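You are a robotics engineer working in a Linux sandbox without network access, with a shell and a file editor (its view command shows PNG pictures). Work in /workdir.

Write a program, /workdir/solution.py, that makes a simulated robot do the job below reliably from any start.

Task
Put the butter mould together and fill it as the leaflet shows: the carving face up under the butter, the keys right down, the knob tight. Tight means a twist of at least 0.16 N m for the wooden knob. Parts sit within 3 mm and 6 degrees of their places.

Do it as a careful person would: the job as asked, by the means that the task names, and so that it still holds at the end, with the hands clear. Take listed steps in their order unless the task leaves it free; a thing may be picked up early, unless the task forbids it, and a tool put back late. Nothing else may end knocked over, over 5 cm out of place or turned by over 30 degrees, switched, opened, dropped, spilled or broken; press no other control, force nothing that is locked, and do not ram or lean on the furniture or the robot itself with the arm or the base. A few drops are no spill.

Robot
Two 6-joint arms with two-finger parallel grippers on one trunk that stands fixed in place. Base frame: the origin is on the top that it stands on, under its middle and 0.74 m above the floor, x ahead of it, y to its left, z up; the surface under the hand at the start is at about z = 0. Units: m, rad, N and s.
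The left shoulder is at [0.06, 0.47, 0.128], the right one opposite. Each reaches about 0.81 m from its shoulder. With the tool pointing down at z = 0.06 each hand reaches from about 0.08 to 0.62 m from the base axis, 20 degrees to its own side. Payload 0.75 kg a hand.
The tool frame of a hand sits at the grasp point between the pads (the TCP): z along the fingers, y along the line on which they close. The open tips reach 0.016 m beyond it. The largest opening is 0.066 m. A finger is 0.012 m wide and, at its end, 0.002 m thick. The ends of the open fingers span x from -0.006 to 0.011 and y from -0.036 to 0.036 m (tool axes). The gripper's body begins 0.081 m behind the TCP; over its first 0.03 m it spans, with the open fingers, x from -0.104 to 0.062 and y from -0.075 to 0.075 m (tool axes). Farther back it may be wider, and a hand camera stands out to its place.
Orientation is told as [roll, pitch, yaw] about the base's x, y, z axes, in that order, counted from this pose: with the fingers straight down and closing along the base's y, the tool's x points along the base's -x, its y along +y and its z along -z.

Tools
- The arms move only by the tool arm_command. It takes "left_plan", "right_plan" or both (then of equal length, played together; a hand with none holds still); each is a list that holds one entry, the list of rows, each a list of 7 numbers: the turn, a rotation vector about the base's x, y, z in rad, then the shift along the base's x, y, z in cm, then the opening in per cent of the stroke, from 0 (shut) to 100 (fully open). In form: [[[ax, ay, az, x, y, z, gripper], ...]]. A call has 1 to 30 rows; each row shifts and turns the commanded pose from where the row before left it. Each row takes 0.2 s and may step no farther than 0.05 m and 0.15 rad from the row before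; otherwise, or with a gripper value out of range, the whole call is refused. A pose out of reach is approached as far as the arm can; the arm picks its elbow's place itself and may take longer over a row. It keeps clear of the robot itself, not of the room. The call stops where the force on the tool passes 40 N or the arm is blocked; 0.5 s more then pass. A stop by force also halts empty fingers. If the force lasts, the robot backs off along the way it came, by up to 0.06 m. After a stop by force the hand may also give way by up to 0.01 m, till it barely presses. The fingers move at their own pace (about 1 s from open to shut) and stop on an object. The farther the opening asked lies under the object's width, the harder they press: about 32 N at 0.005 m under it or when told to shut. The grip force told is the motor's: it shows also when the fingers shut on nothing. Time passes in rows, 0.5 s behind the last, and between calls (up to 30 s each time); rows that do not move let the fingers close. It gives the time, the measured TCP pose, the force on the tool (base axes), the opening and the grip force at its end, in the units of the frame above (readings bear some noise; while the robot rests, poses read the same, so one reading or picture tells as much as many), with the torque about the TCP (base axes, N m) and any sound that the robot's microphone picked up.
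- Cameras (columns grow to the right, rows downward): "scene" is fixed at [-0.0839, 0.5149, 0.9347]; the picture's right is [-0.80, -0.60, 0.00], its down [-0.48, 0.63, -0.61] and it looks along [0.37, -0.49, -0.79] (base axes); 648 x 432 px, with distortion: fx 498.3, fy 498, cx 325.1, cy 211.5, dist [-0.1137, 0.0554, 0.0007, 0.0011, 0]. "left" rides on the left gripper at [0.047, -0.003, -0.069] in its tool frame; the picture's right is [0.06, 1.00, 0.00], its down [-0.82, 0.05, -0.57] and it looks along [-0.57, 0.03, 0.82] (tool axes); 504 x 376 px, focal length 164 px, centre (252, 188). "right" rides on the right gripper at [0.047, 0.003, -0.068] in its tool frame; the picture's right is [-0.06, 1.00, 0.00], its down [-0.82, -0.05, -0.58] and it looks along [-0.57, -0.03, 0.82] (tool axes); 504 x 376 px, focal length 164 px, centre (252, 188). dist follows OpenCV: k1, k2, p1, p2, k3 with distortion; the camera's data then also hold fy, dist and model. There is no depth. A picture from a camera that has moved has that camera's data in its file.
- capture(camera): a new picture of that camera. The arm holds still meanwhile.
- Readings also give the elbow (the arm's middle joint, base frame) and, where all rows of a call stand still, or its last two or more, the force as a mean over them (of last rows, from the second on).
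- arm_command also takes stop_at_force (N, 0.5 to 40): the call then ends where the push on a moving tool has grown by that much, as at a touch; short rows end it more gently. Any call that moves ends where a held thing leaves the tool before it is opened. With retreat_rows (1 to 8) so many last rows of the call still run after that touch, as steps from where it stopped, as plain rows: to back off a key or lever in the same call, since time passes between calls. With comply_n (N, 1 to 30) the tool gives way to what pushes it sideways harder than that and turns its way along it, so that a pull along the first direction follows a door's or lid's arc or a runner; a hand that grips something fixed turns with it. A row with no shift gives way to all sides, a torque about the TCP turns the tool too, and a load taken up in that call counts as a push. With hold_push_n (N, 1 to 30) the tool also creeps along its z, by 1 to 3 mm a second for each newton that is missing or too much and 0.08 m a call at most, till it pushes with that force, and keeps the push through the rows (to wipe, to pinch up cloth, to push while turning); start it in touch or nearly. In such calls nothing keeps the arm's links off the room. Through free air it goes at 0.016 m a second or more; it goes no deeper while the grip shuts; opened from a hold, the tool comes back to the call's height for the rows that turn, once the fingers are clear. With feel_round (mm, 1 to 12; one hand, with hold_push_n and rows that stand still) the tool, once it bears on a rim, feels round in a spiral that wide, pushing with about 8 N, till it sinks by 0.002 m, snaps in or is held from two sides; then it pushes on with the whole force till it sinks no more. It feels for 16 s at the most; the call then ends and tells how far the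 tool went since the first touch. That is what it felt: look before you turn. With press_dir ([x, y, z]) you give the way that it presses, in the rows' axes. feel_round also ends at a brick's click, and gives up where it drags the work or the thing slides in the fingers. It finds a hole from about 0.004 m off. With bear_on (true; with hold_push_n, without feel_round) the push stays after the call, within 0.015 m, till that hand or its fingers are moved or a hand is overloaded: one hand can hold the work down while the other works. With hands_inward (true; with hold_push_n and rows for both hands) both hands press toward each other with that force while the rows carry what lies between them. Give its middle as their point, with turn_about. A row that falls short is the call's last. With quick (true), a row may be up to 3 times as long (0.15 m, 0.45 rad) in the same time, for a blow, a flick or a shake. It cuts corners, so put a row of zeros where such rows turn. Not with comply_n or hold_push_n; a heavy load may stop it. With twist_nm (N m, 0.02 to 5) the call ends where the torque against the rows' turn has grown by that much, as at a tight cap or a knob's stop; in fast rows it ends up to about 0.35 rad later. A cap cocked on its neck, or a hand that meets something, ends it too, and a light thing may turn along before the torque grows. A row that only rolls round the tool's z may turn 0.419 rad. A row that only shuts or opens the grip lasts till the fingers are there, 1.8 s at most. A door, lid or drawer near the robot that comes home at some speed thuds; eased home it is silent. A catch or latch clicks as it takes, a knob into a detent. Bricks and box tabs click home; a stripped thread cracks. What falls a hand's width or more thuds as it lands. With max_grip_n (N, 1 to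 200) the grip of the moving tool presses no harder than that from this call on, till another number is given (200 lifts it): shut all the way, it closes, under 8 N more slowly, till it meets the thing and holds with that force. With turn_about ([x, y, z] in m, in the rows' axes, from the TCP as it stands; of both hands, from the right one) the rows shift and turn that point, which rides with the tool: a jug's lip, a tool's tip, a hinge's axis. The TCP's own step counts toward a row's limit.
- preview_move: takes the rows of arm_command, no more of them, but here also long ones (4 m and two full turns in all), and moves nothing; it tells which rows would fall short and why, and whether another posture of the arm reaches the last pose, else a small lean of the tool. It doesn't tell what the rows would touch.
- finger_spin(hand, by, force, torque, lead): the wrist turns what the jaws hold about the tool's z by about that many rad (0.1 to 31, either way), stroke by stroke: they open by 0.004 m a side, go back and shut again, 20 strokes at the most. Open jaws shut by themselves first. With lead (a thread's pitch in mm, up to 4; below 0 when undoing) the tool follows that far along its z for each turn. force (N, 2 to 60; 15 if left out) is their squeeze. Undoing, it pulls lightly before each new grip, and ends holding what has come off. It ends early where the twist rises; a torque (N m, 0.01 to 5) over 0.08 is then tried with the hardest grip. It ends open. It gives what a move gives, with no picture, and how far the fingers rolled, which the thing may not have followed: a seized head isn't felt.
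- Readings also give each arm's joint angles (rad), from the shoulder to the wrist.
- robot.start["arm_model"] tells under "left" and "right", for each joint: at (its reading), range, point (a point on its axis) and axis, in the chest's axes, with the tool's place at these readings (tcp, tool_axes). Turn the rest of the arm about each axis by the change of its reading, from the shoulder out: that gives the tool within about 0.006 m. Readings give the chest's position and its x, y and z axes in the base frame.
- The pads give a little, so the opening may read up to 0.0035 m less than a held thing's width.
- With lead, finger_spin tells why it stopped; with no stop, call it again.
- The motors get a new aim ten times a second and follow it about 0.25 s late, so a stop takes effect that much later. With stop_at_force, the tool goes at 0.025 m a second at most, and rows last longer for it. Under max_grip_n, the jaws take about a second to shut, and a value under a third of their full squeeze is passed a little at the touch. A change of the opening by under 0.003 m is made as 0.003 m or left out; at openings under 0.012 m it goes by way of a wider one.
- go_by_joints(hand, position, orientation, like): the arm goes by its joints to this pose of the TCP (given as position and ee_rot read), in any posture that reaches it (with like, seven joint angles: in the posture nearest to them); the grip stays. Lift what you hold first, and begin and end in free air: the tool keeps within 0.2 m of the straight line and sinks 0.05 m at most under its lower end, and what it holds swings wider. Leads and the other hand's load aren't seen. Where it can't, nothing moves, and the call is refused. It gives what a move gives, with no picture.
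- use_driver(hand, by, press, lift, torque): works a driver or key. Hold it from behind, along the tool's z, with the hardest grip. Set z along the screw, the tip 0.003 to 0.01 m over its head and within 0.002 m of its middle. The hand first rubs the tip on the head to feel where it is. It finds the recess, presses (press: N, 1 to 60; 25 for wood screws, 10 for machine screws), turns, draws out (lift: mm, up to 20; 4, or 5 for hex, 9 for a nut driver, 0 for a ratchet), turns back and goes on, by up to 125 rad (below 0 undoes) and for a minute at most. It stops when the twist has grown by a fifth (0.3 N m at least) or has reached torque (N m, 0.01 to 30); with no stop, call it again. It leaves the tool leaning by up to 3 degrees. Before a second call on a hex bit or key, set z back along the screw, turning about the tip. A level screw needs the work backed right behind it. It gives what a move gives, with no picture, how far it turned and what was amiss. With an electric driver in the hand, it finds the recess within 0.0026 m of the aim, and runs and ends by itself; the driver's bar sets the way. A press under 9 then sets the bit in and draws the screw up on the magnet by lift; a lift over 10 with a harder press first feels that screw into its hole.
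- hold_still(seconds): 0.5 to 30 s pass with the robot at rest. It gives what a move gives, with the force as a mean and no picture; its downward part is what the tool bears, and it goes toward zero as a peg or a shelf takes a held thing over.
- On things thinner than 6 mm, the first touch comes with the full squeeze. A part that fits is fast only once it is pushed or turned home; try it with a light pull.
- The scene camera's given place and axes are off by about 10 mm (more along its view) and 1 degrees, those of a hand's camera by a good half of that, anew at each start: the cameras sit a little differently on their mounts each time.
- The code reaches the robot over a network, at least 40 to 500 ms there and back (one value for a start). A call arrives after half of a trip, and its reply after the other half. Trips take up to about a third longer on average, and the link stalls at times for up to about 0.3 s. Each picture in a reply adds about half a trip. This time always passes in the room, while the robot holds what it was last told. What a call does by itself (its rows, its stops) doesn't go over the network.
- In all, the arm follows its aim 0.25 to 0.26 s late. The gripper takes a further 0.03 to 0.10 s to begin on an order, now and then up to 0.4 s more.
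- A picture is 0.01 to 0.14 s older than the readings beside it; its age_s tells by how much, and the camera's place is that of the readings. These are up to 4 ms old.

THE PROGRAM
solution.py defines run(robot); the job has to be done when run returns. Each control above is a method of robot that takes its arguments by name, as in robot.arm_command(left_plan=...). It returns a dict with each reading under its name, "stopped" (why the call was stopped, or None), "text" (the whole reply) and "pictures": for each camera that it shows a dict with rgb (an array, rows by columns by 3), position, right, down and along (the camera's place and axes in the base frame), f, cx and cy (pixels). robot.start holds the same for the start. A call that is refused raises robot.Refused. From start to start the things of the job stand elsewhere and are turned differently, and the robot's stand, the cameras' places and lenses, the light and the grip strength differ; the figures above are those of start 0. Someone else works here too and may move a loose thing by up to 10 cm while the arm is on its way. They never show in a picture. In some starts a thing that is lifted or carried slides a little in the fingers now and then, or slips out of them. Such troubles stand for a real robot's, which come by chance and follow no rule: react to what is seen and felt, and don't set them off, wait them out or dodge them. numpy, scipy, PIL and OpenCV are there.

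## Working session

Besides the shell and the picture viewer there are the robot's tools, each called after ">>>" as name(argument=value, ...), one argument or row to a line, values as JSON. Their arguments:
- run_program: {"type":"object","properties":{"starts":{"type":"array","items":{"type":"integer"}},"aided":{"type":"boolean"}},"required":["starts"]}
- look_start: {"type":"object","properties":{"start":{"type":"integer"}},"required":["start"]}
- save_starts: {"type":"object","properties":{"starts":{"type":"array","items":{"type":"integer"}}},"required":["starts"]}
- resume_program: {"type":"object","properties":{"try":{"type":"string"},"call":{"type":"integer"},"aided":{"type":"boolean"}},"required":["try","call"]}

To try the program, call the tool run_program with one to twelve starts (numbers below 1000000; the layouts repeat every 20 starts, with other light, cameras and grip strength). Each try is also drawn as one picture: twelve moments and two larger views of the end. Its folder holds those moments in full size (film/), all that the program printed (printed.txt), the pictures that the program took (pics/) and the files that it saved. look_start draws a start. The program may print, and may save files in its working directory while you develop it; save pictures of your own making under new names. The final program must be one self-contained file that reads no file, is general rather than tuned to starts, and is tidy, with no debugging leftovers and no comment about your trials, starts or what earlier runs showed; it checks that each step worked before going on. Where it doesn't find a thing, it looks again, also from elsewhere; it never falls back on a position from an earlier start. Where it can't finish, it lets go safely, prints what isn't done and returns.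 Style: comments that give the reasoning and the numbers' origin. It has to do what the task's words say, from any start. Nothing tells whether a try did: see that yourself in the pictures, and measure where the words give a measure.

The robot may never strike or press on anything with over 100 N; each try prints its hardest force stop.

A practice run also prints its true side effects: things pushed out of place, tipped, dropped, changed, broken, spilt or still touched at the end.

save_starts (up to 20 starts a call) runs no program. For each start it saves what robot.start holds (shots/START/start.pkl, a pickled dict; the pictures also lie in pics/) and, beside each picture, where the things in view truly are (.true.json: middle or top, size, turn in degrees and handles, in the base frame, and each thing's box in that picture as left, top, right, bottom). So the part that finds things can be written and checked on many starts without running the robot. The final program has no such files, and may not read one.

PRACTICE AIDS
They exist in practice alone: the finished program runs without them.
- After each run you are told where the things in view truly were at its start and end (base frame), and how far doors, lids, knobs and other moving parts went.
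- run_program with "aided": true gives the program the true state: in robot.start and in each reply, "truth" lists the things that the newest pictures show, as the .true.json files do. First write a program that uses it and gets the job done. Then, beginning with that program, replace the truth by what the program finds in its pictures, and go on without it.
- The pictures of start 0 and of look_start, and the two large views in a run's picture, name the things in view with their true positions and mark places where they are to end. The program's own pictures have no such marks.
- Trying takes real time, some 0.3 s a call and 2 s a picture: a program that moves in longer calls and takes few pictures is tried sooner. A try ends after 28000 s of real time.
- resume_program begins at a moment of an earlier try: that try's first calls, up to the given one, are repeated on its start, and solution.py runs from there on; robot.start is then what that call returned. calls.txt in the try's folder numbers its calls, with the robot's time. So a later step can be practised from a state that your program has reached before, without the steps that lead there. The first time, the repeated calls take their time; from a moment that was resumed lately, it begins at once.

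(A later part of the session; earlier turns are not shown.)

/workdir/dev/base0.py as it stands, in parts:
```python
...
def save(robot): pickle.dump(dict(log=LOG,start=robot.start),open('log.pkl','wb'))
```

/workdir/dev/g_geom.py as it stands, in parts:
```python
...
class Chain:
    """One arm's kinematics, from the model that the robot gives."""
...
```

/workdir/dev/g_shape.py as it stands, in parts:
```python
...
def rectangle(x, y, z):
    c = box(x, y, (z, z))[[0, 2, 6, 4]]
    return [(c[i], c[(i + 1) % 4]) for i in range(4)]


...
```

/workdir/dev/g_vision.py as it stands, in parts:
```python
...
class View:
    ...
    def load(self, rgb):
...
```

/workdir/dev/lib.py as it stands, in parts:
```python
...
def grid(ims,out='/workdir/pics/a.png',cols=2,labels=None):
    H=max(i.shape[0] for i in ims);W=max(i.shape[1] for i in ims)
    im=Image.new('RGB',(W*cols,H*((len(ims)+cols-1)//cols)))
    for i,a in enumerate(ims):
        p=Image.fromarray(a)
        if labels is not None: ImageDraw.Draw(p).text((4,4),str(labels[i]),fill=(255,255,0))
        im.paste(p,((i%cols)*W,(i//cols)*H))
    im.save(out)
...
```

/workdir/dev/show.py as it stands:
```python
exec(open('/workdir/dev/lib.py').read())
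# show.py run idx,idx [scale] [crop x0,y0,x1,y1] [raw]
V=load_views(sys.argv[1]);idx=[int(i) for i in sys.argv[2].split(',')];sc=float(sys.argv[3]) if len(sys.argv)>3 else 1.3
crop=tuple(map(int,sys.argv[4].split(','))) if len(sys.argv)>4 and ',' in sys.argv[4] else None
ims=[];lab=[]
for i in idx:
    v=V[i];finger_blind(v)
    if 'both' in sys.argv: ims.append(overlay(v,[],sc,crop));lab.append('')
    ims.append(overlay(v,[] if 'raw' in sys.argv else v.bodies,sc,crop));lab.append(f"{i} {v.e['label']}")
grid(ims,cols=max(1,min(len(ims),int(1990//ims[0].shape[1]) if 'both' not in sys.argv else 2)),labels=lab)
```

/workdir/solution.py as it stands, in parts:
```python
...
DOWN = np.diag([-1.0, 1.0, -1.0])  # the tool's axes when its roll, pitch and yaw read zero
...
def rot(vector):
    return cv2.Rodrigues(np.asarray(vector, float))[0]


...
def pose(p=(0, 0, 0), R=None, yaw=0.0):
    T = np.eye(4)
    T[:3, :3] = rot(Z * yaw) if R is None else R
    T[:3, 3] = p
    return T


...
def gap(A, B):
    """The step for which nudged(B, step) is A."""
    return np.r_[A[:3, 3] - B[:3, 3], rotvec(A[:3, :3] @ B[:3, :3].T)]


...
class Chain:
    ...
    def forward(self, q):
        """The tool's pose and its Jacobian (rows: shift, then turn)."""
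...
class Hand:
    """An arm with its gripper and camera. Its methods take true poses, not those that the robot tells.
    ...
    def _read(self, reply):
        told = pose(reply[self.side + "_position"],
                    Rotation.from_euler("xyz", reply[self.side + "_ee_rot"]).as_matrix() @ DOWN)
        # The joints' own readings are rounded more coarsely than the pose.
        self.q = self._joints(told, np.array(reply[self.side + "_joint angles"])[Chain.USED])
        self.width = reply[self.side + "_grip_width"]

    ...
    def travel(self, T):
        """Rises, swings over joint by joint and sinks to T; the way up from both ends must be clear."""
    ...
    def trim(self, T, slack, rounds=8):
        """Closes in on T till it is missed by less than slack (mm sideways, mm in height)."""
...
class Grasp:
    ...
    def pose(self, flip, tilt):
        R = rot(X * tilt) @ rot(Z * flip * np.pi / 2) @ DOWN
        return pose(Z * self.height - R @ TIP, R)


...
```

>>> run_program(
  starts=[1,9,15],
  aided=true,
)

```text
start 1: the program ran to its end; ended at 290 s after 125 calls; force stops 0; side effects: none; picture: runs/015_start1/film.png
truly, at the start (base frame, m): mould plinth middle [0.335, 0.015, 0.011], turned -90.0 degrees; end board middle [0.302, 0.25, 0.045], turned -90.0 degrees; side board middle [0.262, 0.38, 0.041], turned -90.0 degrees; end board middle [0.302, 0.18, 0.045], turned -90.0 degrees; side board middle [0.347, 0.38, 0.041], turned -90.0 degrees; walnut key middle [0.25, -0.155, 0.046], turned -90.0 degrees; walnut key middle [0.25, -0.215, 0.046], turned -90.0 degrees; walnut key middle [0.25, -0.275, 0.046], turned -90.0 degrees; walnut key middle [0.25, -0.335, 0.046], turned -90.0 degrees; carved block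 middle [0.453, 0.277, 0.016], turned 24.0 degrees; butter block middle [0.365, -0.195, 0.029], turned -90.0 degrees; presser plate middle [0.334, -0.331, 0.032], turned -70.0 degrees; wooden knob middle [0.472, -0.26, 0.027], turned -90.0 degrees; butter board middle [0.362, -0.28, 0.016], turned -90.0 degrees; mould board middle [0.362, 0.31, 0.011], turned -90.0 degrees; butter mould leaflet middle [0.636, 0.022, 0.133], turned -90.0 degrees
truly, at the end (base frame, m): mould plinth middle [0.335, 0.015, 0.011], turned -90.0 degrees; end board middle [0.335, -0.07, 0.031], turned 92.0 degrees; side board middle [0.262, 0.38, 0.041], turned -90.0 degrees; end board middle [0.335, 0.074, 0.049], turned -90.0 degrees; side board middle [0.347, 0.38, 0.041], turned -90.0 degrees; walnut key middle [0.25, -0.155, 0.046], turned -90.0 degrees; walnut key middle [0.25, -0.215, 0.046], turned -90.0 degrees; walnut key middle [0.25, -0.275, 0.046], turned -90.0 degrees; walnut key middle [0.25, -0.335, 0.046], turned -90.0 degrees; carved block middle [0.453, 0.277, 0.016], turned 24.0 degrees; butter block middle [0.365, -0.195, 0.029], turned -90.0 degrees; presser plate middle [0.334, -0.331, 0.032], turned -70.0 degrees; wooden knob middle [0.472, -0.26, 0.027], turned -90.0 degrees; mould board middle [0.362, 0.31, 0.011], turned -90.0 degrees; butter mould leaflet middle [0.636, 0.022, 0.133], turned -90.0 degrees; butter board middle [0.362, -0.28, 0.016], turned -90.0 degrees
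0 survey from call 0 to 42 t 123 cpu 64
1 far end board from call 42 to 84 t 222 cpu 2
2 near end board from call 84 to 125 t 289 cpu 2

start 9: the program ran to its end; ended at 136 s after 46 calls; force stops 0; side effects: none; picture: runs/015_start9/film.png
truly, at the start (base frame, m): mould plinth middle [0.335, -0.085, 0.011], turned -90.0 degrees; end board middle [0.302, 0.15, 0.045], turned -90.0 degrees; side board middle [0.262, 0.28, 0.041], turned -90.0 degrees; end board middle [0.22, 0.358, 0.045], turned 173.0 degrees; side board middle [0.347, 0.28, 0.041], turned -90.0 degrees; walnut key middle [0.251, -0.255, 0.046], turned -90.0 degrees; walnut key middle [0.25, -0.315, 0.046], turned -90.0 degrees; walnut key middle [0.25, -0.375, 0.046], turned -90.0 degrees; walnut key middle [0.25, -0.435, 0.046], turned -90.0 degrees; carved block middle [0.455, 0.205, 0.016], turned -96.0 degrees; butter block middle [0.464, -0.269, 0.029], turned 92.0 degrees; presser plate middle [0.328, -0.543, 0.032], turned -115.0 degrees; wooden knob middle [0.386, -0.362, 0.027], turned 60.0 degrees; butter board middle [0.362, -0.38, 0.016], turned -90.0 degrees; mould board middle [0.362, 0.21, 0.011], turned -90.0 degrees; butter mould leaflet middle [0.635, -0.085, 0.133], turned -90.0 degrees
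truly, at the end (base frame, m): mould plinth middle [0.335, -0.085, 0.011], turned -90.0 degrees; end board middle [0.302, 0.15, 0.045], turned -90.0 degrees; side board middle [0.262, 0.28, 0.041], turned -90.0 degrees; end board middle [0.22, 0.358, 0.045], turned 173.0 degrees; side board middle [0.347, 0.28, 0.041], turned -90.0 degrees; walnut key middle [0.251, -0.255, 0.046], turned -90.0 degrees; walnut key middle [0.25, -0.315, 0.046], turned -90.0 degrees; walnut key middle [0.25, -0.375, 0.046], turned -90.0 degrees; walnut key middle [0.25, -0.435, 0.046], turned -90.0 degrees; carved block middle [0.455, 0.205, 0.016], turned -96.0 degrees; butter block middle [0.464, -0.269, 0.029], turned 92.0 degrees; presser plate middle [0.328, -0.543, 0.032], turned -115.0 degrees; wooden knob middle [0.386, -0.362, 0.027], turned 60.0 degrees; butter board middle [0.362, -0.38, 0.016], turned -90.0 degrees; mould board middle [0.362, 0.21, 0.011], turned -90.0 degrees
shape, views, centre, radius, z, yaws, 3, others):
             ~~~~~~~~~~~~^^^^^^^^^^^^^^^^^^^^^^^^^^^^^^^^^^^^^^^^^^^^^^^^^^
  File "solution.py", line 511, in likely_poses
    scores[:, body.depth(places).reshape(scores.shape[1:]) > -5 * MM] = -np.inf
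              ~~~~~~~~~~^^^^^^^^
  File "solution.py", line 237, in depth
    return self.shape.depth(apply(inv(self.T), points))
                                  ~~~^^^^^^^^
  File "solution.py", line 33, in inv
    return pose(-T[:3, :3].T @ T[:3, 3], T[:3, :3].T)
                 ~^^^^^^^^
TypeError: 'NoneType' object is not subscriptable

start 15: the program ran to its end; ended at 273 s after 136 calls; force stops 0; side effects: none; picture: runs/015_start15/film.png
truly, at the start (base frame, m): mould plinth middle [0.335, 0.065, 0.011], turned -90.0 degrees; end board middle [0.302, 0.3, 0.045], turned -90.0 degrees; side board middle [0.262, 0.43, 0.041], turned -90.0 degrees; end board middle [0.302, 0.23, 0.045], turned -90.0 degrees; side board middle [0.347, 0.43, 0.041], turned -90.0 degrees; walnut key middle [0.251, -0.105, 0.046], turned -90.0 degrees; walnut key middle [0.25, -0.165, 0.046], turned -90.0 degrees; walnut key middle [0.25, -0.225, 0.046], turned -90.0 degrees; walnut key middle [0.25, -0.285, 0.046], turned -90.0 degrees; carved block middle [0.499, 0.428, 0.016], turned -57.0 degrees; butter block middle [0.393, -0.087, 0.029], turned 180.0 degrees; presser plate middle [0.328, -0.394, 0.032], turned -164.0 degrees; wooden knob middle [0.442, -0.22, 0.027], turned -108.0 degrees; butter board middle [0.362, -0.23, 0.016], turned -90.0 degrees; mould board middle [0.362, 0.36, 0.011], turned -90.0 degrees; butter mould leaflet middle [0.638, 0.076, 0.133], turned -90.0 degrees
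truly, at the end (base frame, m): mould plinth middle [0.335, 0.065, 0.011], turned -90.0 degrees; end board middle [0.335, 0.006, 0.049], turned -90.0 degrees; side board middle [0.262, 0.43, 0.041], turned -90.0 degrees; end board middle [0.335, 0.124, 0.049], turned -90.0 degrees; side board middle [0.347, 0.43, 0.041], turned -90.0 degrees; walnut key middle [0.251, -0.105, 0.046], turned -90.0 degrees; walnut key middle [0.25, -0.165, 0.046], turned -90.0 degrees; walnut key middle [0.25, -0.225, 0.046], turned -90.0 degrees; walnut key middle [0.25, -0.285, 0.046], turned -90.0 degrees; carved block middle [0.499, 0.428, 0.016], turned -57.0 degrees; butter block middle [0.393, -0.087, 0.029], turned 180.0 degrees; presser plate middle [0.328, -0.394, 0.032], turned -164.0 degrees; wooden knob middle [0.442, -0.22, 0.027], turned -108.0 degrees; mould board middle [0.362, 0.36, 0.011], turned -90.0 degrees; butter mould leaflet middle [0.638, 0.076, 0.133], turned -90.0 degrees; butter board middle [0.362, -0.23, 0.016], turned -90.0 degrees
0 survey from call 0 to 42 t 113 cpu 64
1 far end board from call 42 to 92 t 212 cpu 2
2 near end board from call 92 to 136 t 272 cpu 2
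```

```bash
cd /workdir; awk '/===== 1/,/===== 2/' runs/015_start1/log.txt | cut -c1-150
```

```text
[42 123s] ===== 1 far end board
[42 123s] plan left end board 0.25 0 z [ 0.   -0.26 -0.97] x [-0.    0.97 -0.26]
[42 123s] plan left end board 0.25 0 z [ 0.   -0.26 -0.97] x [-0.    0.97 -0.26]
[42 123s] plan left end board 0.25 0 z [ 0.   -0.26 -0.97] x [-0.    0.97 -0.26]
[43 159s] travel l [ 3.86  2.74 -4.48] [ 0.21 -0.24  0.21] q2 2.07 F [-3.6, 1.6, 0.0] 
[44 159s] look#19 0.82 left [-0.03  0.18 -0.06 -0.13  0.09 -0.48]
      end board 0.84 at [-33.19 235.27 -11.94] [-0.2  -0.22  0.18]
[45 162s] move l [3.27 0.17 0.31] [-0.06 -0.62  0.28] q2 2.15 F [0.6, 0.0, 3.4] 
[46 162s] look#20 0.82 left [ 0.01 -0.09 -0.21 -0.11  0.09  0.45]
      end board 0.84 at [-33.21 235.06 -12.23] [-0.12  0.06  0.07]
[47 164s]    _step l [ 0.86 -0.15 -2.02] [-0.02  0.15  0.22] q2 2.15 F [-2.9, 2.9, 0.6] 
[47 164s] trim l [ 0.86 -0.15 -2.02] [-0.02  0.15  0.22] q2 2.15 F [-2.9, 2.9, 0.6] True
[48 167s] move l [ 2.11 -0.18  0.86] [-0.05  0.14  0.16] q2 2.18 F [0.1, 0.1, 4.1] 
[49 168s]    _step l [2.38 0.1  1.7 ] [-0.16 -0.08  0.22] q2 2.18 F [-6.0, 3.0, -0.6] 
[50 170s]    _step l [ 0.87 -0.09  0.49] [ 0.01 -0.08 -0.18] q2 2.18 F [-2.3, 0.2, -0.7] 
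[51 171s]    _step l [0.44 0.02 0.17] [ 0.02  0.03 -0.21] q2 2.17 F [-4.1, 1.3, -2.3] 
[51 171s] trim l [0.44 0.02 0.17] [ 0.02  0.03 -0.21] q2 2.17 F [-4.1, 1.3, -2.3] True
[52 173s] grip 0 -> 0.0551 25.7
[53 176s] move l [-0.74  0.43  0.21] [-0.09 -0.    0.03] q2 2.10 F [0.7, -0.6, -6.3] 
[54 176s] look#21 0.82 left [-0.08  0.03 -0.03  0.42 -0.62 -0.08]
      load 0.80 at [-32.24 234.63  23.65] [ 0.07 -0.17  0.16] tips [-0.08  1.05 57.44] [-15.31   0.     0.16]
[55 183s] travel l [0.21 6.71 7.02] [ 0.52  0.29 -0.1 ] q2 0.91 F [-0.9, 2.2, 0.8] 
[56 183s] look#22 0.78 left [ 0.2  -0.56  0.19  1.15 -0.19  0.79]
      load 0.81 at [  0.   -65.85  10.19] [-0.92 -0.32  0.1 ] tips [-0.08  0.84 57.74] [-14.91   0.01   0.19]
[57 185s] move l [3.02 1.83 4.92] [ 0.06 -0.46 -0.31] q2 0.95 F [7.1, -14.6, 5.6] 
[58 187s]    _step l [ 2.89 -0.18  3.87] [-0.25 -0.45  0.31] q2 0.95 F [-0.6, -0.6, -1.7] 
[59 188s]    _step l [ 0.5  -2.14  3.38] [-0.38 -0.33  0.4 ] q2 0.95 F [-2.7, 4.5, -3.6] 
[60 190s]    _step l [-1.71 -3.47  3.55] [-0.65  0.05 -0.04] q2 0.95 F [0.9, -1.4, -0.3] 
[61 191s]    _step l [ 0.08 -1.85  2.46] [-0.47 -0.23 -0.15] q2 0.95 F [-5.6, 8.9, -3.5] 
[62 192s]    _step l [ 0.08 -1.51  2.05] [-0.35 -0.23 -0.15] q2 0.95 F [-2.9, 3.8, -1.7] 
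[63 194s]    _step l [ 0.08 -1.51  1.95] [-0.35 -0.23 -0.15] q2 0.95 F [0.8, -1.2, 0.2] 
[64 195s]    _step l [-1.37  0.46  2.96] [ 0.16  0.05 -0.26] q2 0.96 F [4.7, -7.7, 1.4] 
[65 197s]    _step l [-0.03 -1.26  3.34] [-0.24 -0.23 -0.14] q2 0.95 F [-4.4, 8.2, -3.5] 
[65 197s] trim l [-0.03 -1.26  3.34] [-0.24 -0.23 -0.14] q2 0.95 F [-4.4, 8.2, -3.5] False
[66 197s] look#23 0.76 left [ 0.1  -0.32  0.31 -0.8  -0.74  1.98]
      load 0.82 at [ -0.39 -57.73   1.26] [-0.46  0.19  0.28] tips [-0.05  0.52 57.7 ] [-14.32  -0.03   0.17]
[67 199s]    _step l [-0.87 -2.56  2.41] [-0.06  0.04 -0.34] q2 0.95 F [-6.1, 10.9, 0.1] 
[68 200s]    _step l [-0.06 -2.38  1.98] [-0.47 -0.18 -0.08] q2 0.93 F [-7.3, 12.0, -1.0] 
[69 202s]    _step l [ 0.33 -0.59 -1.26] [-0.23 -0.07 -0.1 ] q2 0.92 F [-3.1, 4.6, -1.3] 
[70 203s]    _step l [-0.81  1.06 -1.53] [ 0.11  0.21 -0.16] q2 0.92 F [2.8, -5.1, 2.0] 
[71 204s]    _step l [-0.71  0.87 -1.11] [0.04 0.22 0.24] q2 0.92 F [-0.7, 1.6, 0.2] 
[72 206s]    _step l [-0.71  0.97 -1.01] [0.04 0.22 0.24] q2 0.92 F [0.3, -1.9, 0.7] 
[73 207s]    _step l [ 0.58 -0.52  2.54] [-0.19  0.05  0.4 ] q2 0.94 F [7.0, -10.7, 9.6] 
[74 208s]    _step l [ 0.73 -0.78 -0.56] [-0.23 -0.07 -0.1 ] q2 0.93 F [0.0, -0.5, 0.3] 
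[74 208s] trim l [ 0.73 -0.78 -0.56] [-0.23 -0.07 -0.1 ] q2 0.93 F [0.0, -0.5, 0.3] False
[75 210s]    _step l [0.05 0.61 1.24] [ 0.06  0.15 -0.25] q2 0.94 F [4.8, -8.4, 10.5] 
[76 211s]    _step l [ 0.16  1.52 -1.61] [ 0.23  0.15 -0.13] q2 0.94 F [-3.7, 5.4, 2.5] 
[77 213s]    _step l [ 0.26  1.42 -2.  ] [ 0.22  0.16 -0.02] q2 0.94 F [-0.6, 2.4, 5.7] 
[78 214s]    _step l [ 0.25  1.41 -2.  ] [0.22 0.16 0.09] q2 0.94 F [-0.7, -1.3, 6.7] 
[79 215s]    _step l [ 0.25  1.31 -2.  ] [0.22 0.16 0.15] q2 0.94 F [0.8, -0.8, 8.0] 
[80 217s]    _step l [ 0.25  1.31 -2.  ] [0.22 0.16 0.15] q2 0.94 F [-0.9, 0.5, 6.2] 
[80 217s] feed l [  0.25   1.31 -10.93] [0.22 0.16 0.15] q2 0.94 F [-0.9, 0.5, 6.2] 0.010925142892194192
[81 217s] look#24 0.73 left [-0.02 -0.31  0.34 -2.28 -0.06  0.71]
      load 0.81 at [ -0.75 -57.33   0.39] [ 2.29 -0.1  -0.19] tips [-0.03  0.06 57.56] [-16.96  -0.09   0.13]
[82 220s] grip 0.0651 -> 0.0651 0.1
[83 222s] move l [-0.08 -0.36 13.93] [-1.4  -1.    0.22] q2 0.88 F [0.9, -3.7, -3.5] 
[84 222s] look#25 0.75 left [0.11 0.95 0.1  2.08 0.15 0.64]
      end board 0.34 at [ -1.29 -59.03   0.88] [ 0.42 -0.04 -0.03]
[84 222s] ===== 2 near end board
```

```bash
cd /workdir; python3 dev/show.py 015_start1 19,20,21,22,23,24,25 0.98
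```

```text
(no output)
```

View /workdir/pics/a.png

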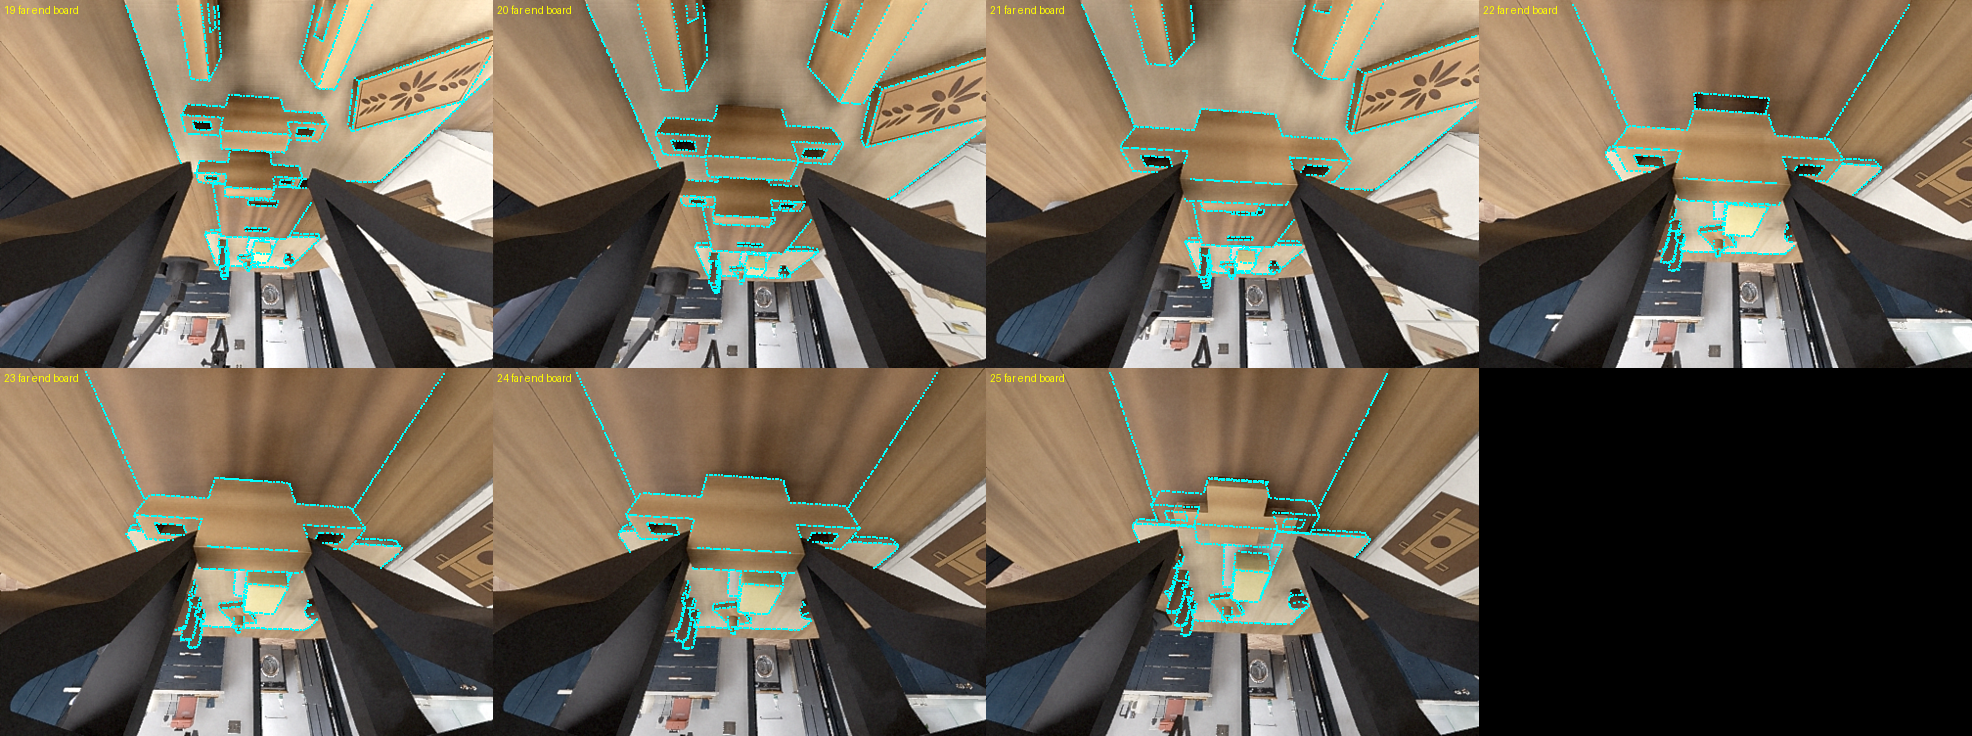

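```bash
cd /workdir; ls runs/012_start1 runs/011_start1; cat runs/012_start1/printed.txt | head -40; cat runs/011_start1/printed.txt | head -30; ls /tmp/*.py; tail -60 runs/012_start1/solution.py 2>/dev/null
```

```text
runs/011_start1:
calls.txt
film
film.png
log.pkl
pics
printed.txt
solution.py

runs/012_start1:
calls.txt
film
film.png
log.pkl
pics
printed.txt
solution.py
plain lat [0.96 0.81 0.63 0.65 0.71 0.99 0.87 0.56 0.65 0.44 0.56 0.33] z 1.49 rot 2.9 bias [  7.31 -26.79   5.2  -20.65 -16.36  13.08]
soft lat [1.39 0.67 0.56 0.49 0.59 0.39 0.38 0.36 0.36 0.39 0.69 0.38] z 1.59 rot 2.2 bias [  9.59 -25.38  16.85 -19.82 -23.42  10.51]
wrist lat [1.16 1.08 0.57 0.42 0.99 0.89 0.57 0.36 0.51 0.59 0.4  0.45] z 1.23 rot 11.4 bias [  8.64 -21.07  12.16 -24.03 -13.87  18.44]
wrist1 lat [2.06 0.95 0.66 0.5  0.42 0.54 0.62 0.64 0.81 0.45 0.44 0.53] z 1.46 rot 16.6 bias [  6.89 -13.86  10.03 -22.   -20.64  15.61]
wristsoft lat [1.06 0.63 0.7  0.48 0.83 0.71 0.4  1.02 0.51 0.33 0.47 0.37] z 0.82 rot 7.9 bias [  5.48 -13.51   7.63 -21.8  -17.58  16.81]
/tmp/v.py
            R = rot(a * angle)
            T = T @ pose(c - R @ c, R)
        T = T @ self.tool
        return T, np.c_[np.cross(axes, T[:3, 3] - points), axes].T

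    def inverse(self, T, q):
        """The joint angles near q that put the tool at T, or None."""
        for _ in range(60):
            now, J = self.forward(q)
            miss = gap(T, now)
            if norm(miss[:3]) < 1e-5 and norm(miss[3:]) < 1e-4:
                inside = np.all((q > self.range[:, 0]) & (q < self.range[:, 1]))
                return q if inside else None
            step = np.linalg.solve(J.T @ J + 1e-5 * np.eye(6), J.T @ miss)
            q = q + step * min(1.0, 0.35 / np.abs(step).max())
        return None
import pickle
np.set_printoptions(linewidth=200,suppress=True,precision=2)
class A:
    def __init__(s,robot,h):
        s.r=robot;s.h=h;s.last=robot.start;s.ch=Chain(robot.start,h);s.cmd=s.T();s.g=100
    def T(s): return pose(s.last[s.h+'_position'],Rotation.from_euler('xyz',s.last[s.h+'_ee_rot']).as_matrix()@DOWN)
    def q(s): return s.ch.inverse(s.T(),np.array(s.last[s.h+'_joint angles'])[Chain.USED])
    def send(s,poses):
        rows=[]
        for T in poses:
            g=gap(T,s.cmd);rows.append([*map(float,g[3:]),*map(float,g[:3]*100),s.g]);s.cmd=T
        for i in range(0,len(rows),30): s.last=s.r.arm_command(**{s.h+'_plan':[rows[i:i+30]]})
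    def line(s,T):
        g=gap(T,s.cmd);n=int(max(1,np.ceil(norm(g[:3])/0.04),np.ceil(norm(g[3:])/0.14)))
        return [nudged(s.cmd,g*(i+1)/n) for i in range(n)]
    def err(s):
        q=s.q();return (q-s.ch.inverse(s.cmd,q))*1000




def run(robot):
    L=A(robot,'left');R=A(robot,'right');log=[]
    R.send(R.line(pose([0.28,-0.45,0.2],DOWN)))
    D=np.array([2.5,16,8,3.5,4,2.5])*1e-3
    rng=np.random.default_rng(0)
    T0=pose([0.335,0.0,0.14],rot(X*-0.25)@rot(Z*-1.57)@DOWN);L.send(L.line(pose([0.335,0.1,0.2],T0[:3,:3]))+[]);L.send(L.line(T0))
    bias=np.zeros(6)
    for name,soft,damp,gain,rows in(('plain',1.5,[0]*6,1,2),('soft',4,[0]*6,.8,2),('wrist',1.5,[3,3,3,.7,.7,.7],1,2),('wrist1',1.5,[3,3,3,.7,.7,.7],0.8,1),('wristsoft',3,[3,3,3,.7,.7,.7],1,2)):
        E=[]
        for k in range(5):
            T=nudged(T0,np.r_[rng.normal(0,0.004,3),rng.normal(0,0.01,3)]);e=[]
            for it in range(12):
                q=L.q();J=L.ch.forward(q)[1];g=gap(T,L.T())
                s=np.linalg.solve(J,gap(L.cmd,L.T()))-bias
                bias+=s-np.clip(s,-D,D)
                W=1/np.array([.2,.2,.6,5,5,5])*1000
                Aj=np.vstack([J*W[:,None],np.diag(damp)*1000/5]);dq=np.linalg.lstsq(Aj,np.r_[g*W,np.zeros(6)],rcond=None)[0]*gain
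                L.send([nudged(L.T(),J@(dq+bias+D*np.tanh(dq/(soft*1e-3))))]*rows)
                e.append(gap(L.T(),T)*1000)
            E.append(e)
        E=np.array(E);print(name,'lat',np.sqrt((E[...,:2]**2).mean((0,2))),'z',np.sqrt((E[:,4:,2]**2).mean()).round(2),'rot',np.sqrt((E[:,4:,3:]**2).mean()).round(1),'bias',bias*1000)
        log.append(E)
    pickle.dump((log,robot.start),open('log.pkl','wb'))
```

```bash
cd /workdir; cat > dev/x_id.py <<'E'
import pickle
def run(robot):
    L,R=Hand(robot,'left'),Hand(robot,'right');R.travel(pose([0.26,-0.47,0.22],DOWN));log=[]
    def go(aim,tag,rows=2):
        step=gap(L.chain.forward(aim)[0],L.chain.forward(L.aim)[0]);L.aim=aim
        r=robot.arm_command(left_plan=[[[*map(float,step[3:]),*map(float,100*step[:3]),100.]]+[[0,0,0,0,0,0,100.]]*(rows-1)]);L._read(r)
        log.append(dict(tag=tag,aim=aim.copy(),q=L.q.copy(),F=r['left_contact_force'],M=r['left_wrist_torque'],t=r['t'],j=r['left_joint angles']))
    T=pose([0.335,-0.044,0.13],rot(X*-0.35)@rot(Z*-1.57)@DOWN)
    L.travel(T);L.trim(T,(1,2),3);c=L.q+L.sag;go(c,'c');go(c,'c')
    def tri(k,n): return abs((k+n)%(4*n)-2*n)-n
    for k in range(1,90): go(c+np.array([tri(k,8),0,0,tri(k,10),tri(k,11),tri(k,7)])*1e-3,'w')
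    go(c,'c')
    for k in range(1,90): go(c+np.array([0,tri(k,14)*2,0,0,0,0])*1e-3,'s')
    go(c,'c')
    for k in range(1,60): go(c+np.array([0,0,tri(k,10)*2,0,0,0])*1e-3,'e')
    pickle.dump((log,robot.start),open('log.pkl','wb'))
E
python3 - <<'E'
s=''.join(open(f'/workdir/dev/{p}.py').read() for p in ['g_geom','g_shape','g_models','g_vision','g_hand','x_id'])
open('/workdir/solution.py','w').write(s)
E
```

```text
(no output)
```

>>> run_program(
  starts=[1,2],
  aided=true,
)

```text
start 1: the program ran to its end; ended at 355 s after 246 calls; force stops 0; side effects: none; picture: runs/016_start1/film.png
truly, at the start (base frame, m): mould plinth middle [0.335, 0.015, 0.011], turned -90.0 degrees; end board middle [0.302, 0.25, 0.045], turned -90.0 degrees; side board middle [0.262, 0.38, 0.041], turned -90.0 degrees; end board middle [0.302, 0.18, 0.045], turned -90.0 degrees; side board middle [0.347, 0.38, 0.041], turned -90.0 degrees; walnut key middle [0.25, -0.155, 0.046], turned -90.0 degrees; walnut key middle [0.25, -0.215, 0.046], turned -90.0 degrees; walnut key middle [0.25, -0.275, 0.046], turned -90.0 degrees; walnut key middle [0.25, -0.335, 0.046], turned -90.0 degrees; carved block middle [0.453, 0.277, 0.016], turned 24.0 degrees; butter block middle [0.365, -0.195, 0.029], turned -90.0 degrees; presser plate middle [0.334, -0.331, 0.032], turned -70.0 degrees; wooden knob middle [0.472, -0.26, 0.027], turned -90.0 degrees; butter board middle [0.362, -0.28, 0.016], turned -90.0 degrees; mould board middle [0.362, 0.31, 0.011], turned -90.0 degrees; butter mould leaflet middle [0.636, 0.022, 0.133], turned -90.0 degrees
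truly, at the end (base frame, m): mould plinth middle [0.335, 0.015, 0.011], turned -90.0 degrees; end board middle [0.302, 0.25, 0.045], turned -90.0 degrees; side board middle [0.262, 0.38, 0.041], turned -90.0 degrees; end board middle [0.302, 0.18, 0.045], turned -90.0 degrees; side board middle [0.347, 0.38, 0.041], turned -90.0 degrees; walnut key middle [0.25, -0.155, 0.046], turned -90.0 degrees; walnut key middle [0.25, -0.215, 0.046], turned -90.0 degrees; walnut key middle [0.25, -0.275, 0.046], turned -90.0 degrees; walnut key middle [0.25, -0.335, 0.046], turned -90.0 degrees; carved block middle [0.453, 0.277, 0.016], turned 24.0 degrees; butter block middle [0.365, -0.195, 0.029], turned -90.0 degrees; presser plate middle [0.334, -0.331, 0.032], turned -70.0 degrees; wooden knob middle [0.472, -0.26, 0.027], turned -90.0 degrees; butter board middle [0.362, -0.28, 0.016], turned -90.0 degrees; butter mould leaflet middle [0.636, 0.022, 0.133], turned -90.0 degrees; mould board middle [0.362, 0.31, 0.011], turned -90.0 degrees

start 2: the program ran to its end; ended at 275 s after 246 calls; force stops 0; side effects: none; picture: runs/016_start2/film.png
truly, at the start (base frame, m): mould plinth middle [0.335, 0.015, 0.011], turned -90.0 degrees; end board middle [0.305, 0.32, 0.045], turned 179.0 degrees; side board middle [0.262, 0.38, 0.041], turned -90.0 degrees; end board middle [0.302, 0.18, 0.045], turned -90.0 degrees; side board middle [0.347, 0.38, 0.041], turned -90.0 degrees; walnut key middle [0.251, -0.155, 0.046], turned -90.0 degrees; walnut key middle [0.25, -0.215, 0.046], turned -90.0 degrees; walnut key middle [0.25, -0.275, 0.046], turned -90.0 degrees; walnut key middle [0.25, -0.335, 0.046], turned -90.0 degrees; carved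 block middle [0.481, 0.382, 0.016], turned -49.0 degrees; butter block middle [0.365, -0.195, 0.029], turned -90.0 degrees; presser plate middle [0.459, -0.379, 0.032], turned -164.0 degrees; wooden knob middle [0.44, -0.26, 0.027], turned 25.0 degrees; butter board middle [0.362, -0.28, 0.016], turned -90.0 degrees; mould board middle [0.362, 0.31, 0.011], turned -90.0 degrees; butter mould leaflet middle [0.635, 0.015, 0.133], turned -90.0 degrees
truly, at the end (base frame, m): mould plinth middle [0.335, 0.015, 0.011], turned -90.0 degrees; end board middle [0.305, 0.32, 0.045], turned 179.0 degrees; side board middle [0.262, 0.38, 0.041], turned -90.0 degrees; end board middle [0.302, 0.18, 0.045], turned -90.0 degrees; side board middle [0.347, 0.38, 0.041], turned -90.0 degrees; walnut key middle [0.251, -0.155, 0.046], turned -90.0 degrees; walnut key middle [0.25, -0.215, 0.046], turned -90.0 degrees; walnut key middle [0.25, -0.275, 0.046], turned -90.0 degrees; walnut key middle [0.25, -0.335, 0.046], turned -90.0 degrees; carved block middle [0.481, 0.382, 0.016], turned -49.0 degrees; butter block middle [0.365, -0.195, 0.029], turned -90.0 degrees; presser plate middle [0.459, -0.379, 0.032], turned -164.0 degrees; wooden knob middle [0.44, -0.26, 0.027], turned 25.0 degrees; butter board middle [0.362, -0.28, 0.016], turned -90.0 degrees; butter mould leaflet middle [0.635, 0.015, 0.133], turned -90.0 degrees; mould board middle [0.362, 0.31, 0.011], turned -90.0 degrees
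```

```bash
cd /workdir; cat >> dev/lib.py <<'E'
def plot(series,w=640,h=260,title='',xy=False):
    im=Image.new('RGB',(w,h),'white');d=ImageDraw.Draw(im);cols=['red','blue','green','orange','purple','black']
    S=[(np.asarray(s[0],float),np.asarray(s[1],float)) if xy else (np.arange(len(s)),np.asarray(s,float)) for s in series]
    x0,x1=min(s[0].min() for s in S),max(s[0].max() for s in S);y0,y1=min(s[1].min() for s in S),max(s[1].max() for s in S)
    f=lambda x,y:(35+(x-x0)/(x1-x0+1e-9)*(w-45),h-15-(y-y0)/(y1-y0+1e-9)*(h-30))
    for y in np.linspace(y0,y1,5): d.line([f(x0,y),f(x1,y)],fill=(220,220,220));d.text((0,f(x0,y)[1]-5),f'{y:.1f}',fill='black')
    for x in np.linspace(x0,x1,5): d.text((f(x,y0)[0]-12,h-12),f'{x:.1f}',fill='black')
    for (x,y),c in zip(S,cols*5):
        P=[f(a,b) for a,b in zip(x,y)];d.line(P,fill=c)
        for p in P: d.rectangle([p[0]-1,p[1]-1,p[0]+1,p[1]+1],fill=c)
    d.text((50,0),title,fill='black');return np.array(im)
E
cat > /tmp/v.py <<'E'
exec(open('/workdir/dev/lib.py').read())
log,start=pickle.load(open('runs/016_start1/log.pkl','rb'));ch=Chain(start,'left')
A=np.array([e['aim'] for e in log])*1000;Q=np.array([e['q'] for e in log])*1000
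tau=np.array([ch.forward(e['q'])[1].T@np.r_[e['F'],e['M']] for e in log])
ims=[]
for j in range(6):
    ims.append(plot([A[:,j]-A[0,j],Q[:,j]-Q[0,j]],1100,200,f'joint {j} aim red, q blue'))
    ims.append(plot([(A[:,j]-Q[:,j],tau[:,j])],500,200,f'tau vs aim-q',xy=True))
grid(ims,cols=2)
Image.open('pics/a.png').crop((0,0,1620,1200)).save('pics/a.png')
E
python3 /tmp/v.py
```

```text
(no output)
```

View /workdir/pics/a.png

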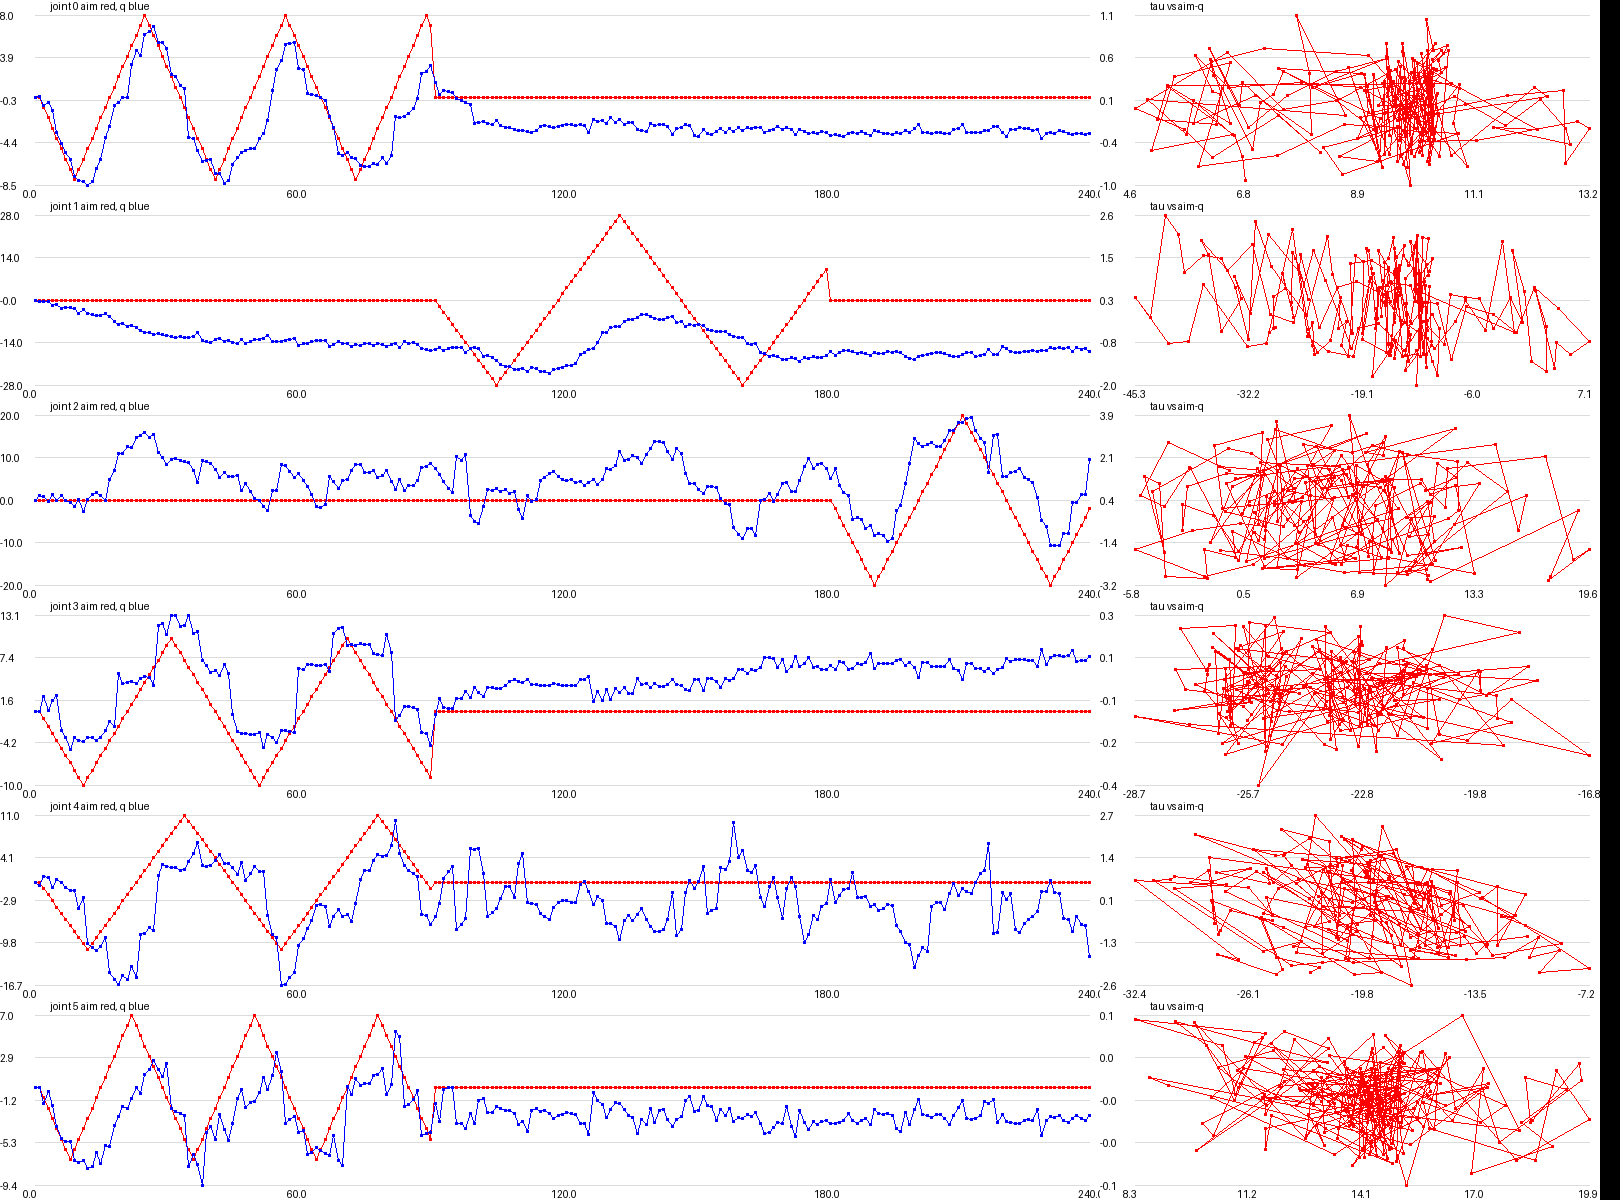

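```bash
cd /workdir; cat > /tmp/v.py <<'E'
exec(open('/workdir/dev/lib.py').read())
ims=[]
for r in (1,2):
    log,start=pickle.load(open(f'runs/016_start{r}/log.pkl','rb'));ch=Chain(start,'left')
    A=np.array([e['aim'] for e in log])*1000;Q=np.array([e['q'] for e in log])*1000;Jr=np.array([e['j'] for e in log])[:,Chain.USED]*1000
    tau=np.array([ch.forward(e['q'])[1].T@np.r_[e['F'],e['M']] for e in log])
    sl=slice(90,185)
    ims.append(plot([Q[sl,2]-Q[0,2],Jr[sl,2]-Jr[0,2],tau[sl,2]*3],980,260,'elbow q, told joint, tau*3'))
    ims.append(plot([Q[sl,4]-Q[0,4],Jr[sl,4]-Jr[0,4],tau[sl,4]*3],980,260,'wrist q, told joint, tau*3'))
    ims.append(plot([Q[sl,1]-Q[0,1],A[sl,1]-A[0,1],tau[sl,1]*10],980,260,'shoulder q, aim, tau*10'))
    ims.append(plot([Jr[sl,j]-Jr[90,j] for j in (0,3,5)],980,260,'told 0,3,5'))
    print(np.array([e['q'] for e in log]).mean(0),np.diff([e['t'] for e in log]).mean())
grid(ims,cols=2)
E
python3 /tmp/v.py; sed -n 100,104p runs/016_start1/calls.txt | cut -c1-400
```

```text
[ 1.02  0.61  1.02  0.19  1.21 -0.59] 1.40625
[ 1.02  0.62  1.    0.19  1.22 -0.59] 1.0824999999999998
100 148.5 s arm_command
101 149.9 s arm_command
102 151.3 s arm_command
103 152.6 s arm_command
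104 154.0 s arm_command
```

View /workdir/pics/a.png

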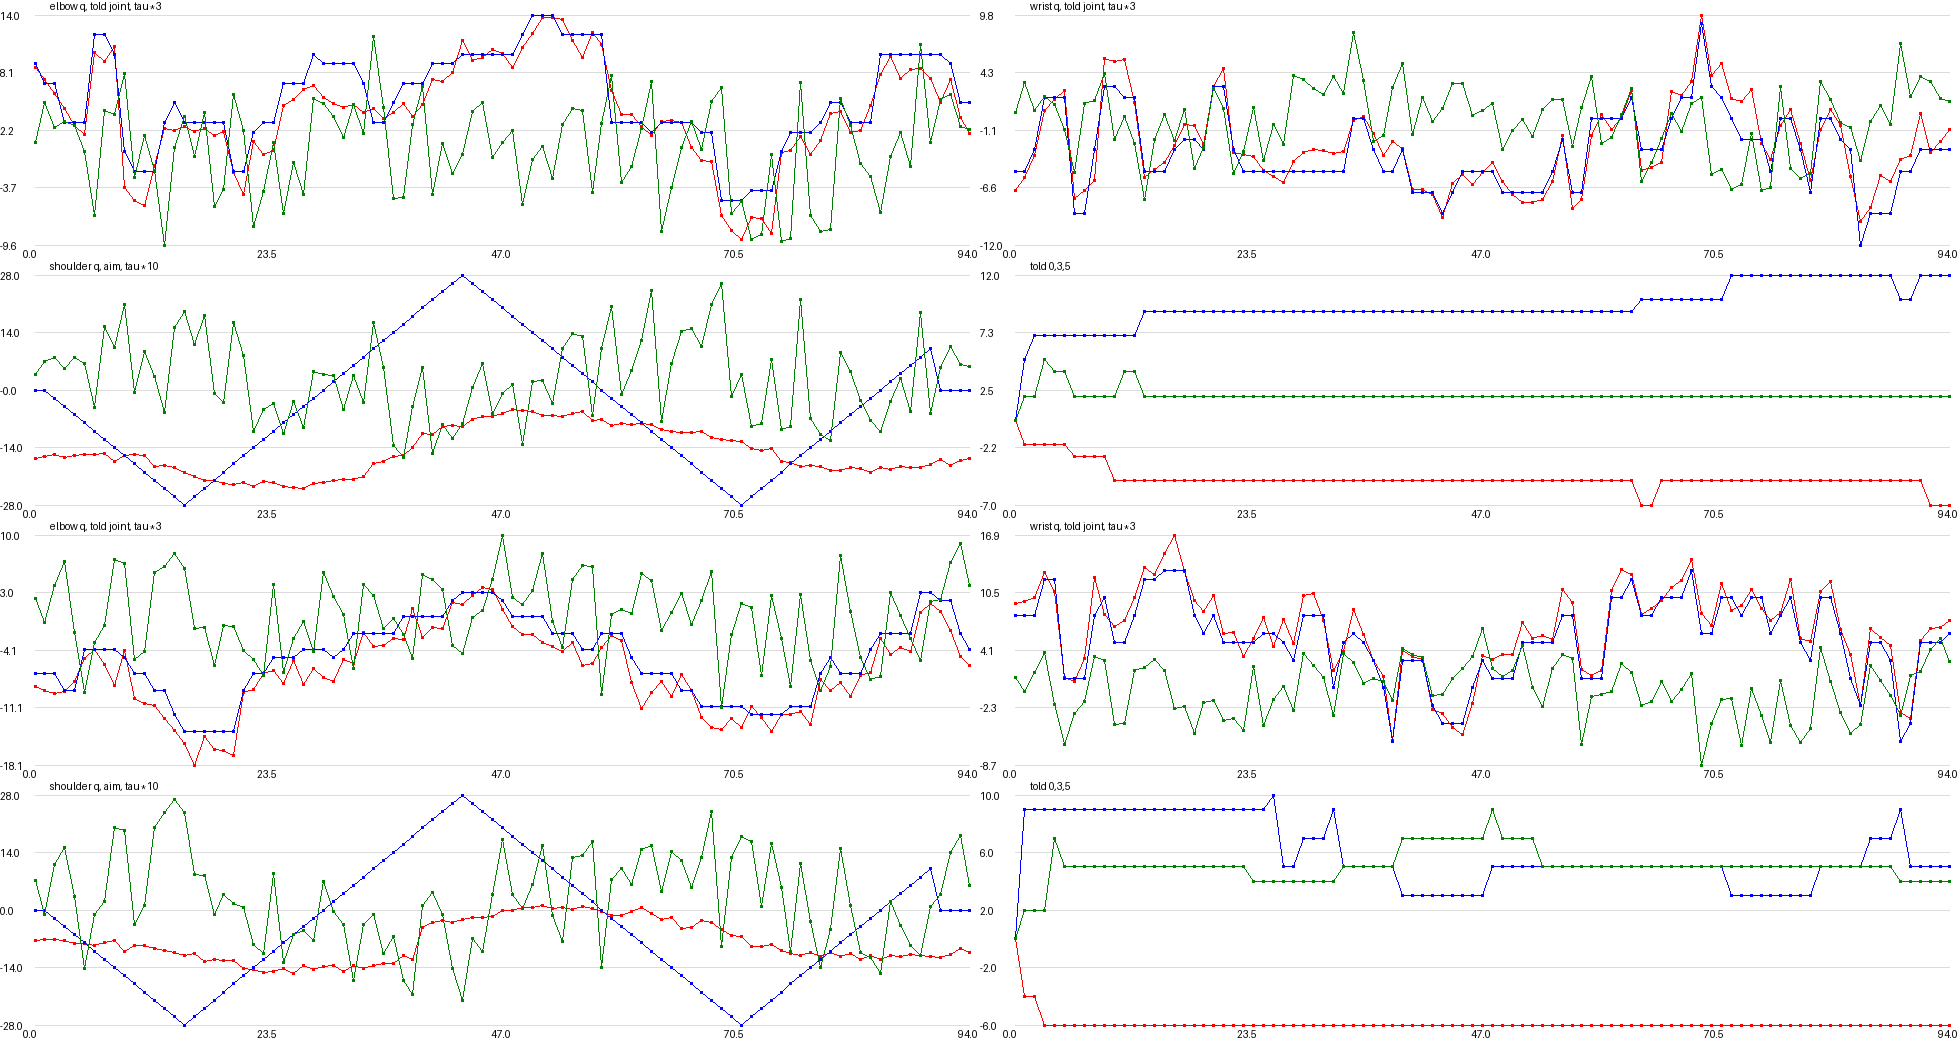

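```bash
cd /workdir; cat > dev/x_id.py <<'E'
import pickle
def run(robot):
    L,R=Hand(robot,'left'),Hand(robot,'right');R.travel(pose([0.26,-0.47,0.22],DOWN));log=[]
    def go(step,tag,rows=2):
        r=robot.arm_command(left_plan=[[[*map(float,step[3:]),*map(float,100*step[:3]),100.]]+[[0,0,0,0,0,0,100.]]*(rows-1)]);L._read(r)
        log.append(dict(tag=tag,step=step,q=L.q.copy(),F=r['left_contact_force'],M=r['left_wrist_torque'],t=r['t'],j=r['left_joint angles'],p=r['left_position'],r=r['left_ee_rot'],text=r['text']))
    T=pose([0.335,-0.044,0.13],rot(X*-0.35)@rot(Z*-1.57)@DOWN)
    L.travel(T);L.trim(T,(1,2),3)
    for k in range(20): go(np.zeros(6),'0')
    for k in range(30): go(np.array([0,1e-6,0,0,0,0]),'eps')
    for k in range(60): go(np.array([0,1e-4,0,0,0,0]),'y')
    for k in range(40): go(np.array([0,0,0,5e-4,0,0]),'rx')
    for k in range(30): go(np.array([0,1e-3*(-1)**k,0,0,0,0]),'alt')
    for k in range(30): go(np.array([0,0,5e-3*(-1)**k,0,0,0]),'altz')
    pickle.dump((log,robot.start),open('log.pkl','wb'))
E
python3 - <<'E'
s=''.join(open(f'/workdir/dev/{p}.py').read() for p in ['g_geom','g_shape','g_models','g_vision','g_hand','x_id'])
open('/workdir/solution.py','w').write(s)
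E
```

```text
(no output)
```

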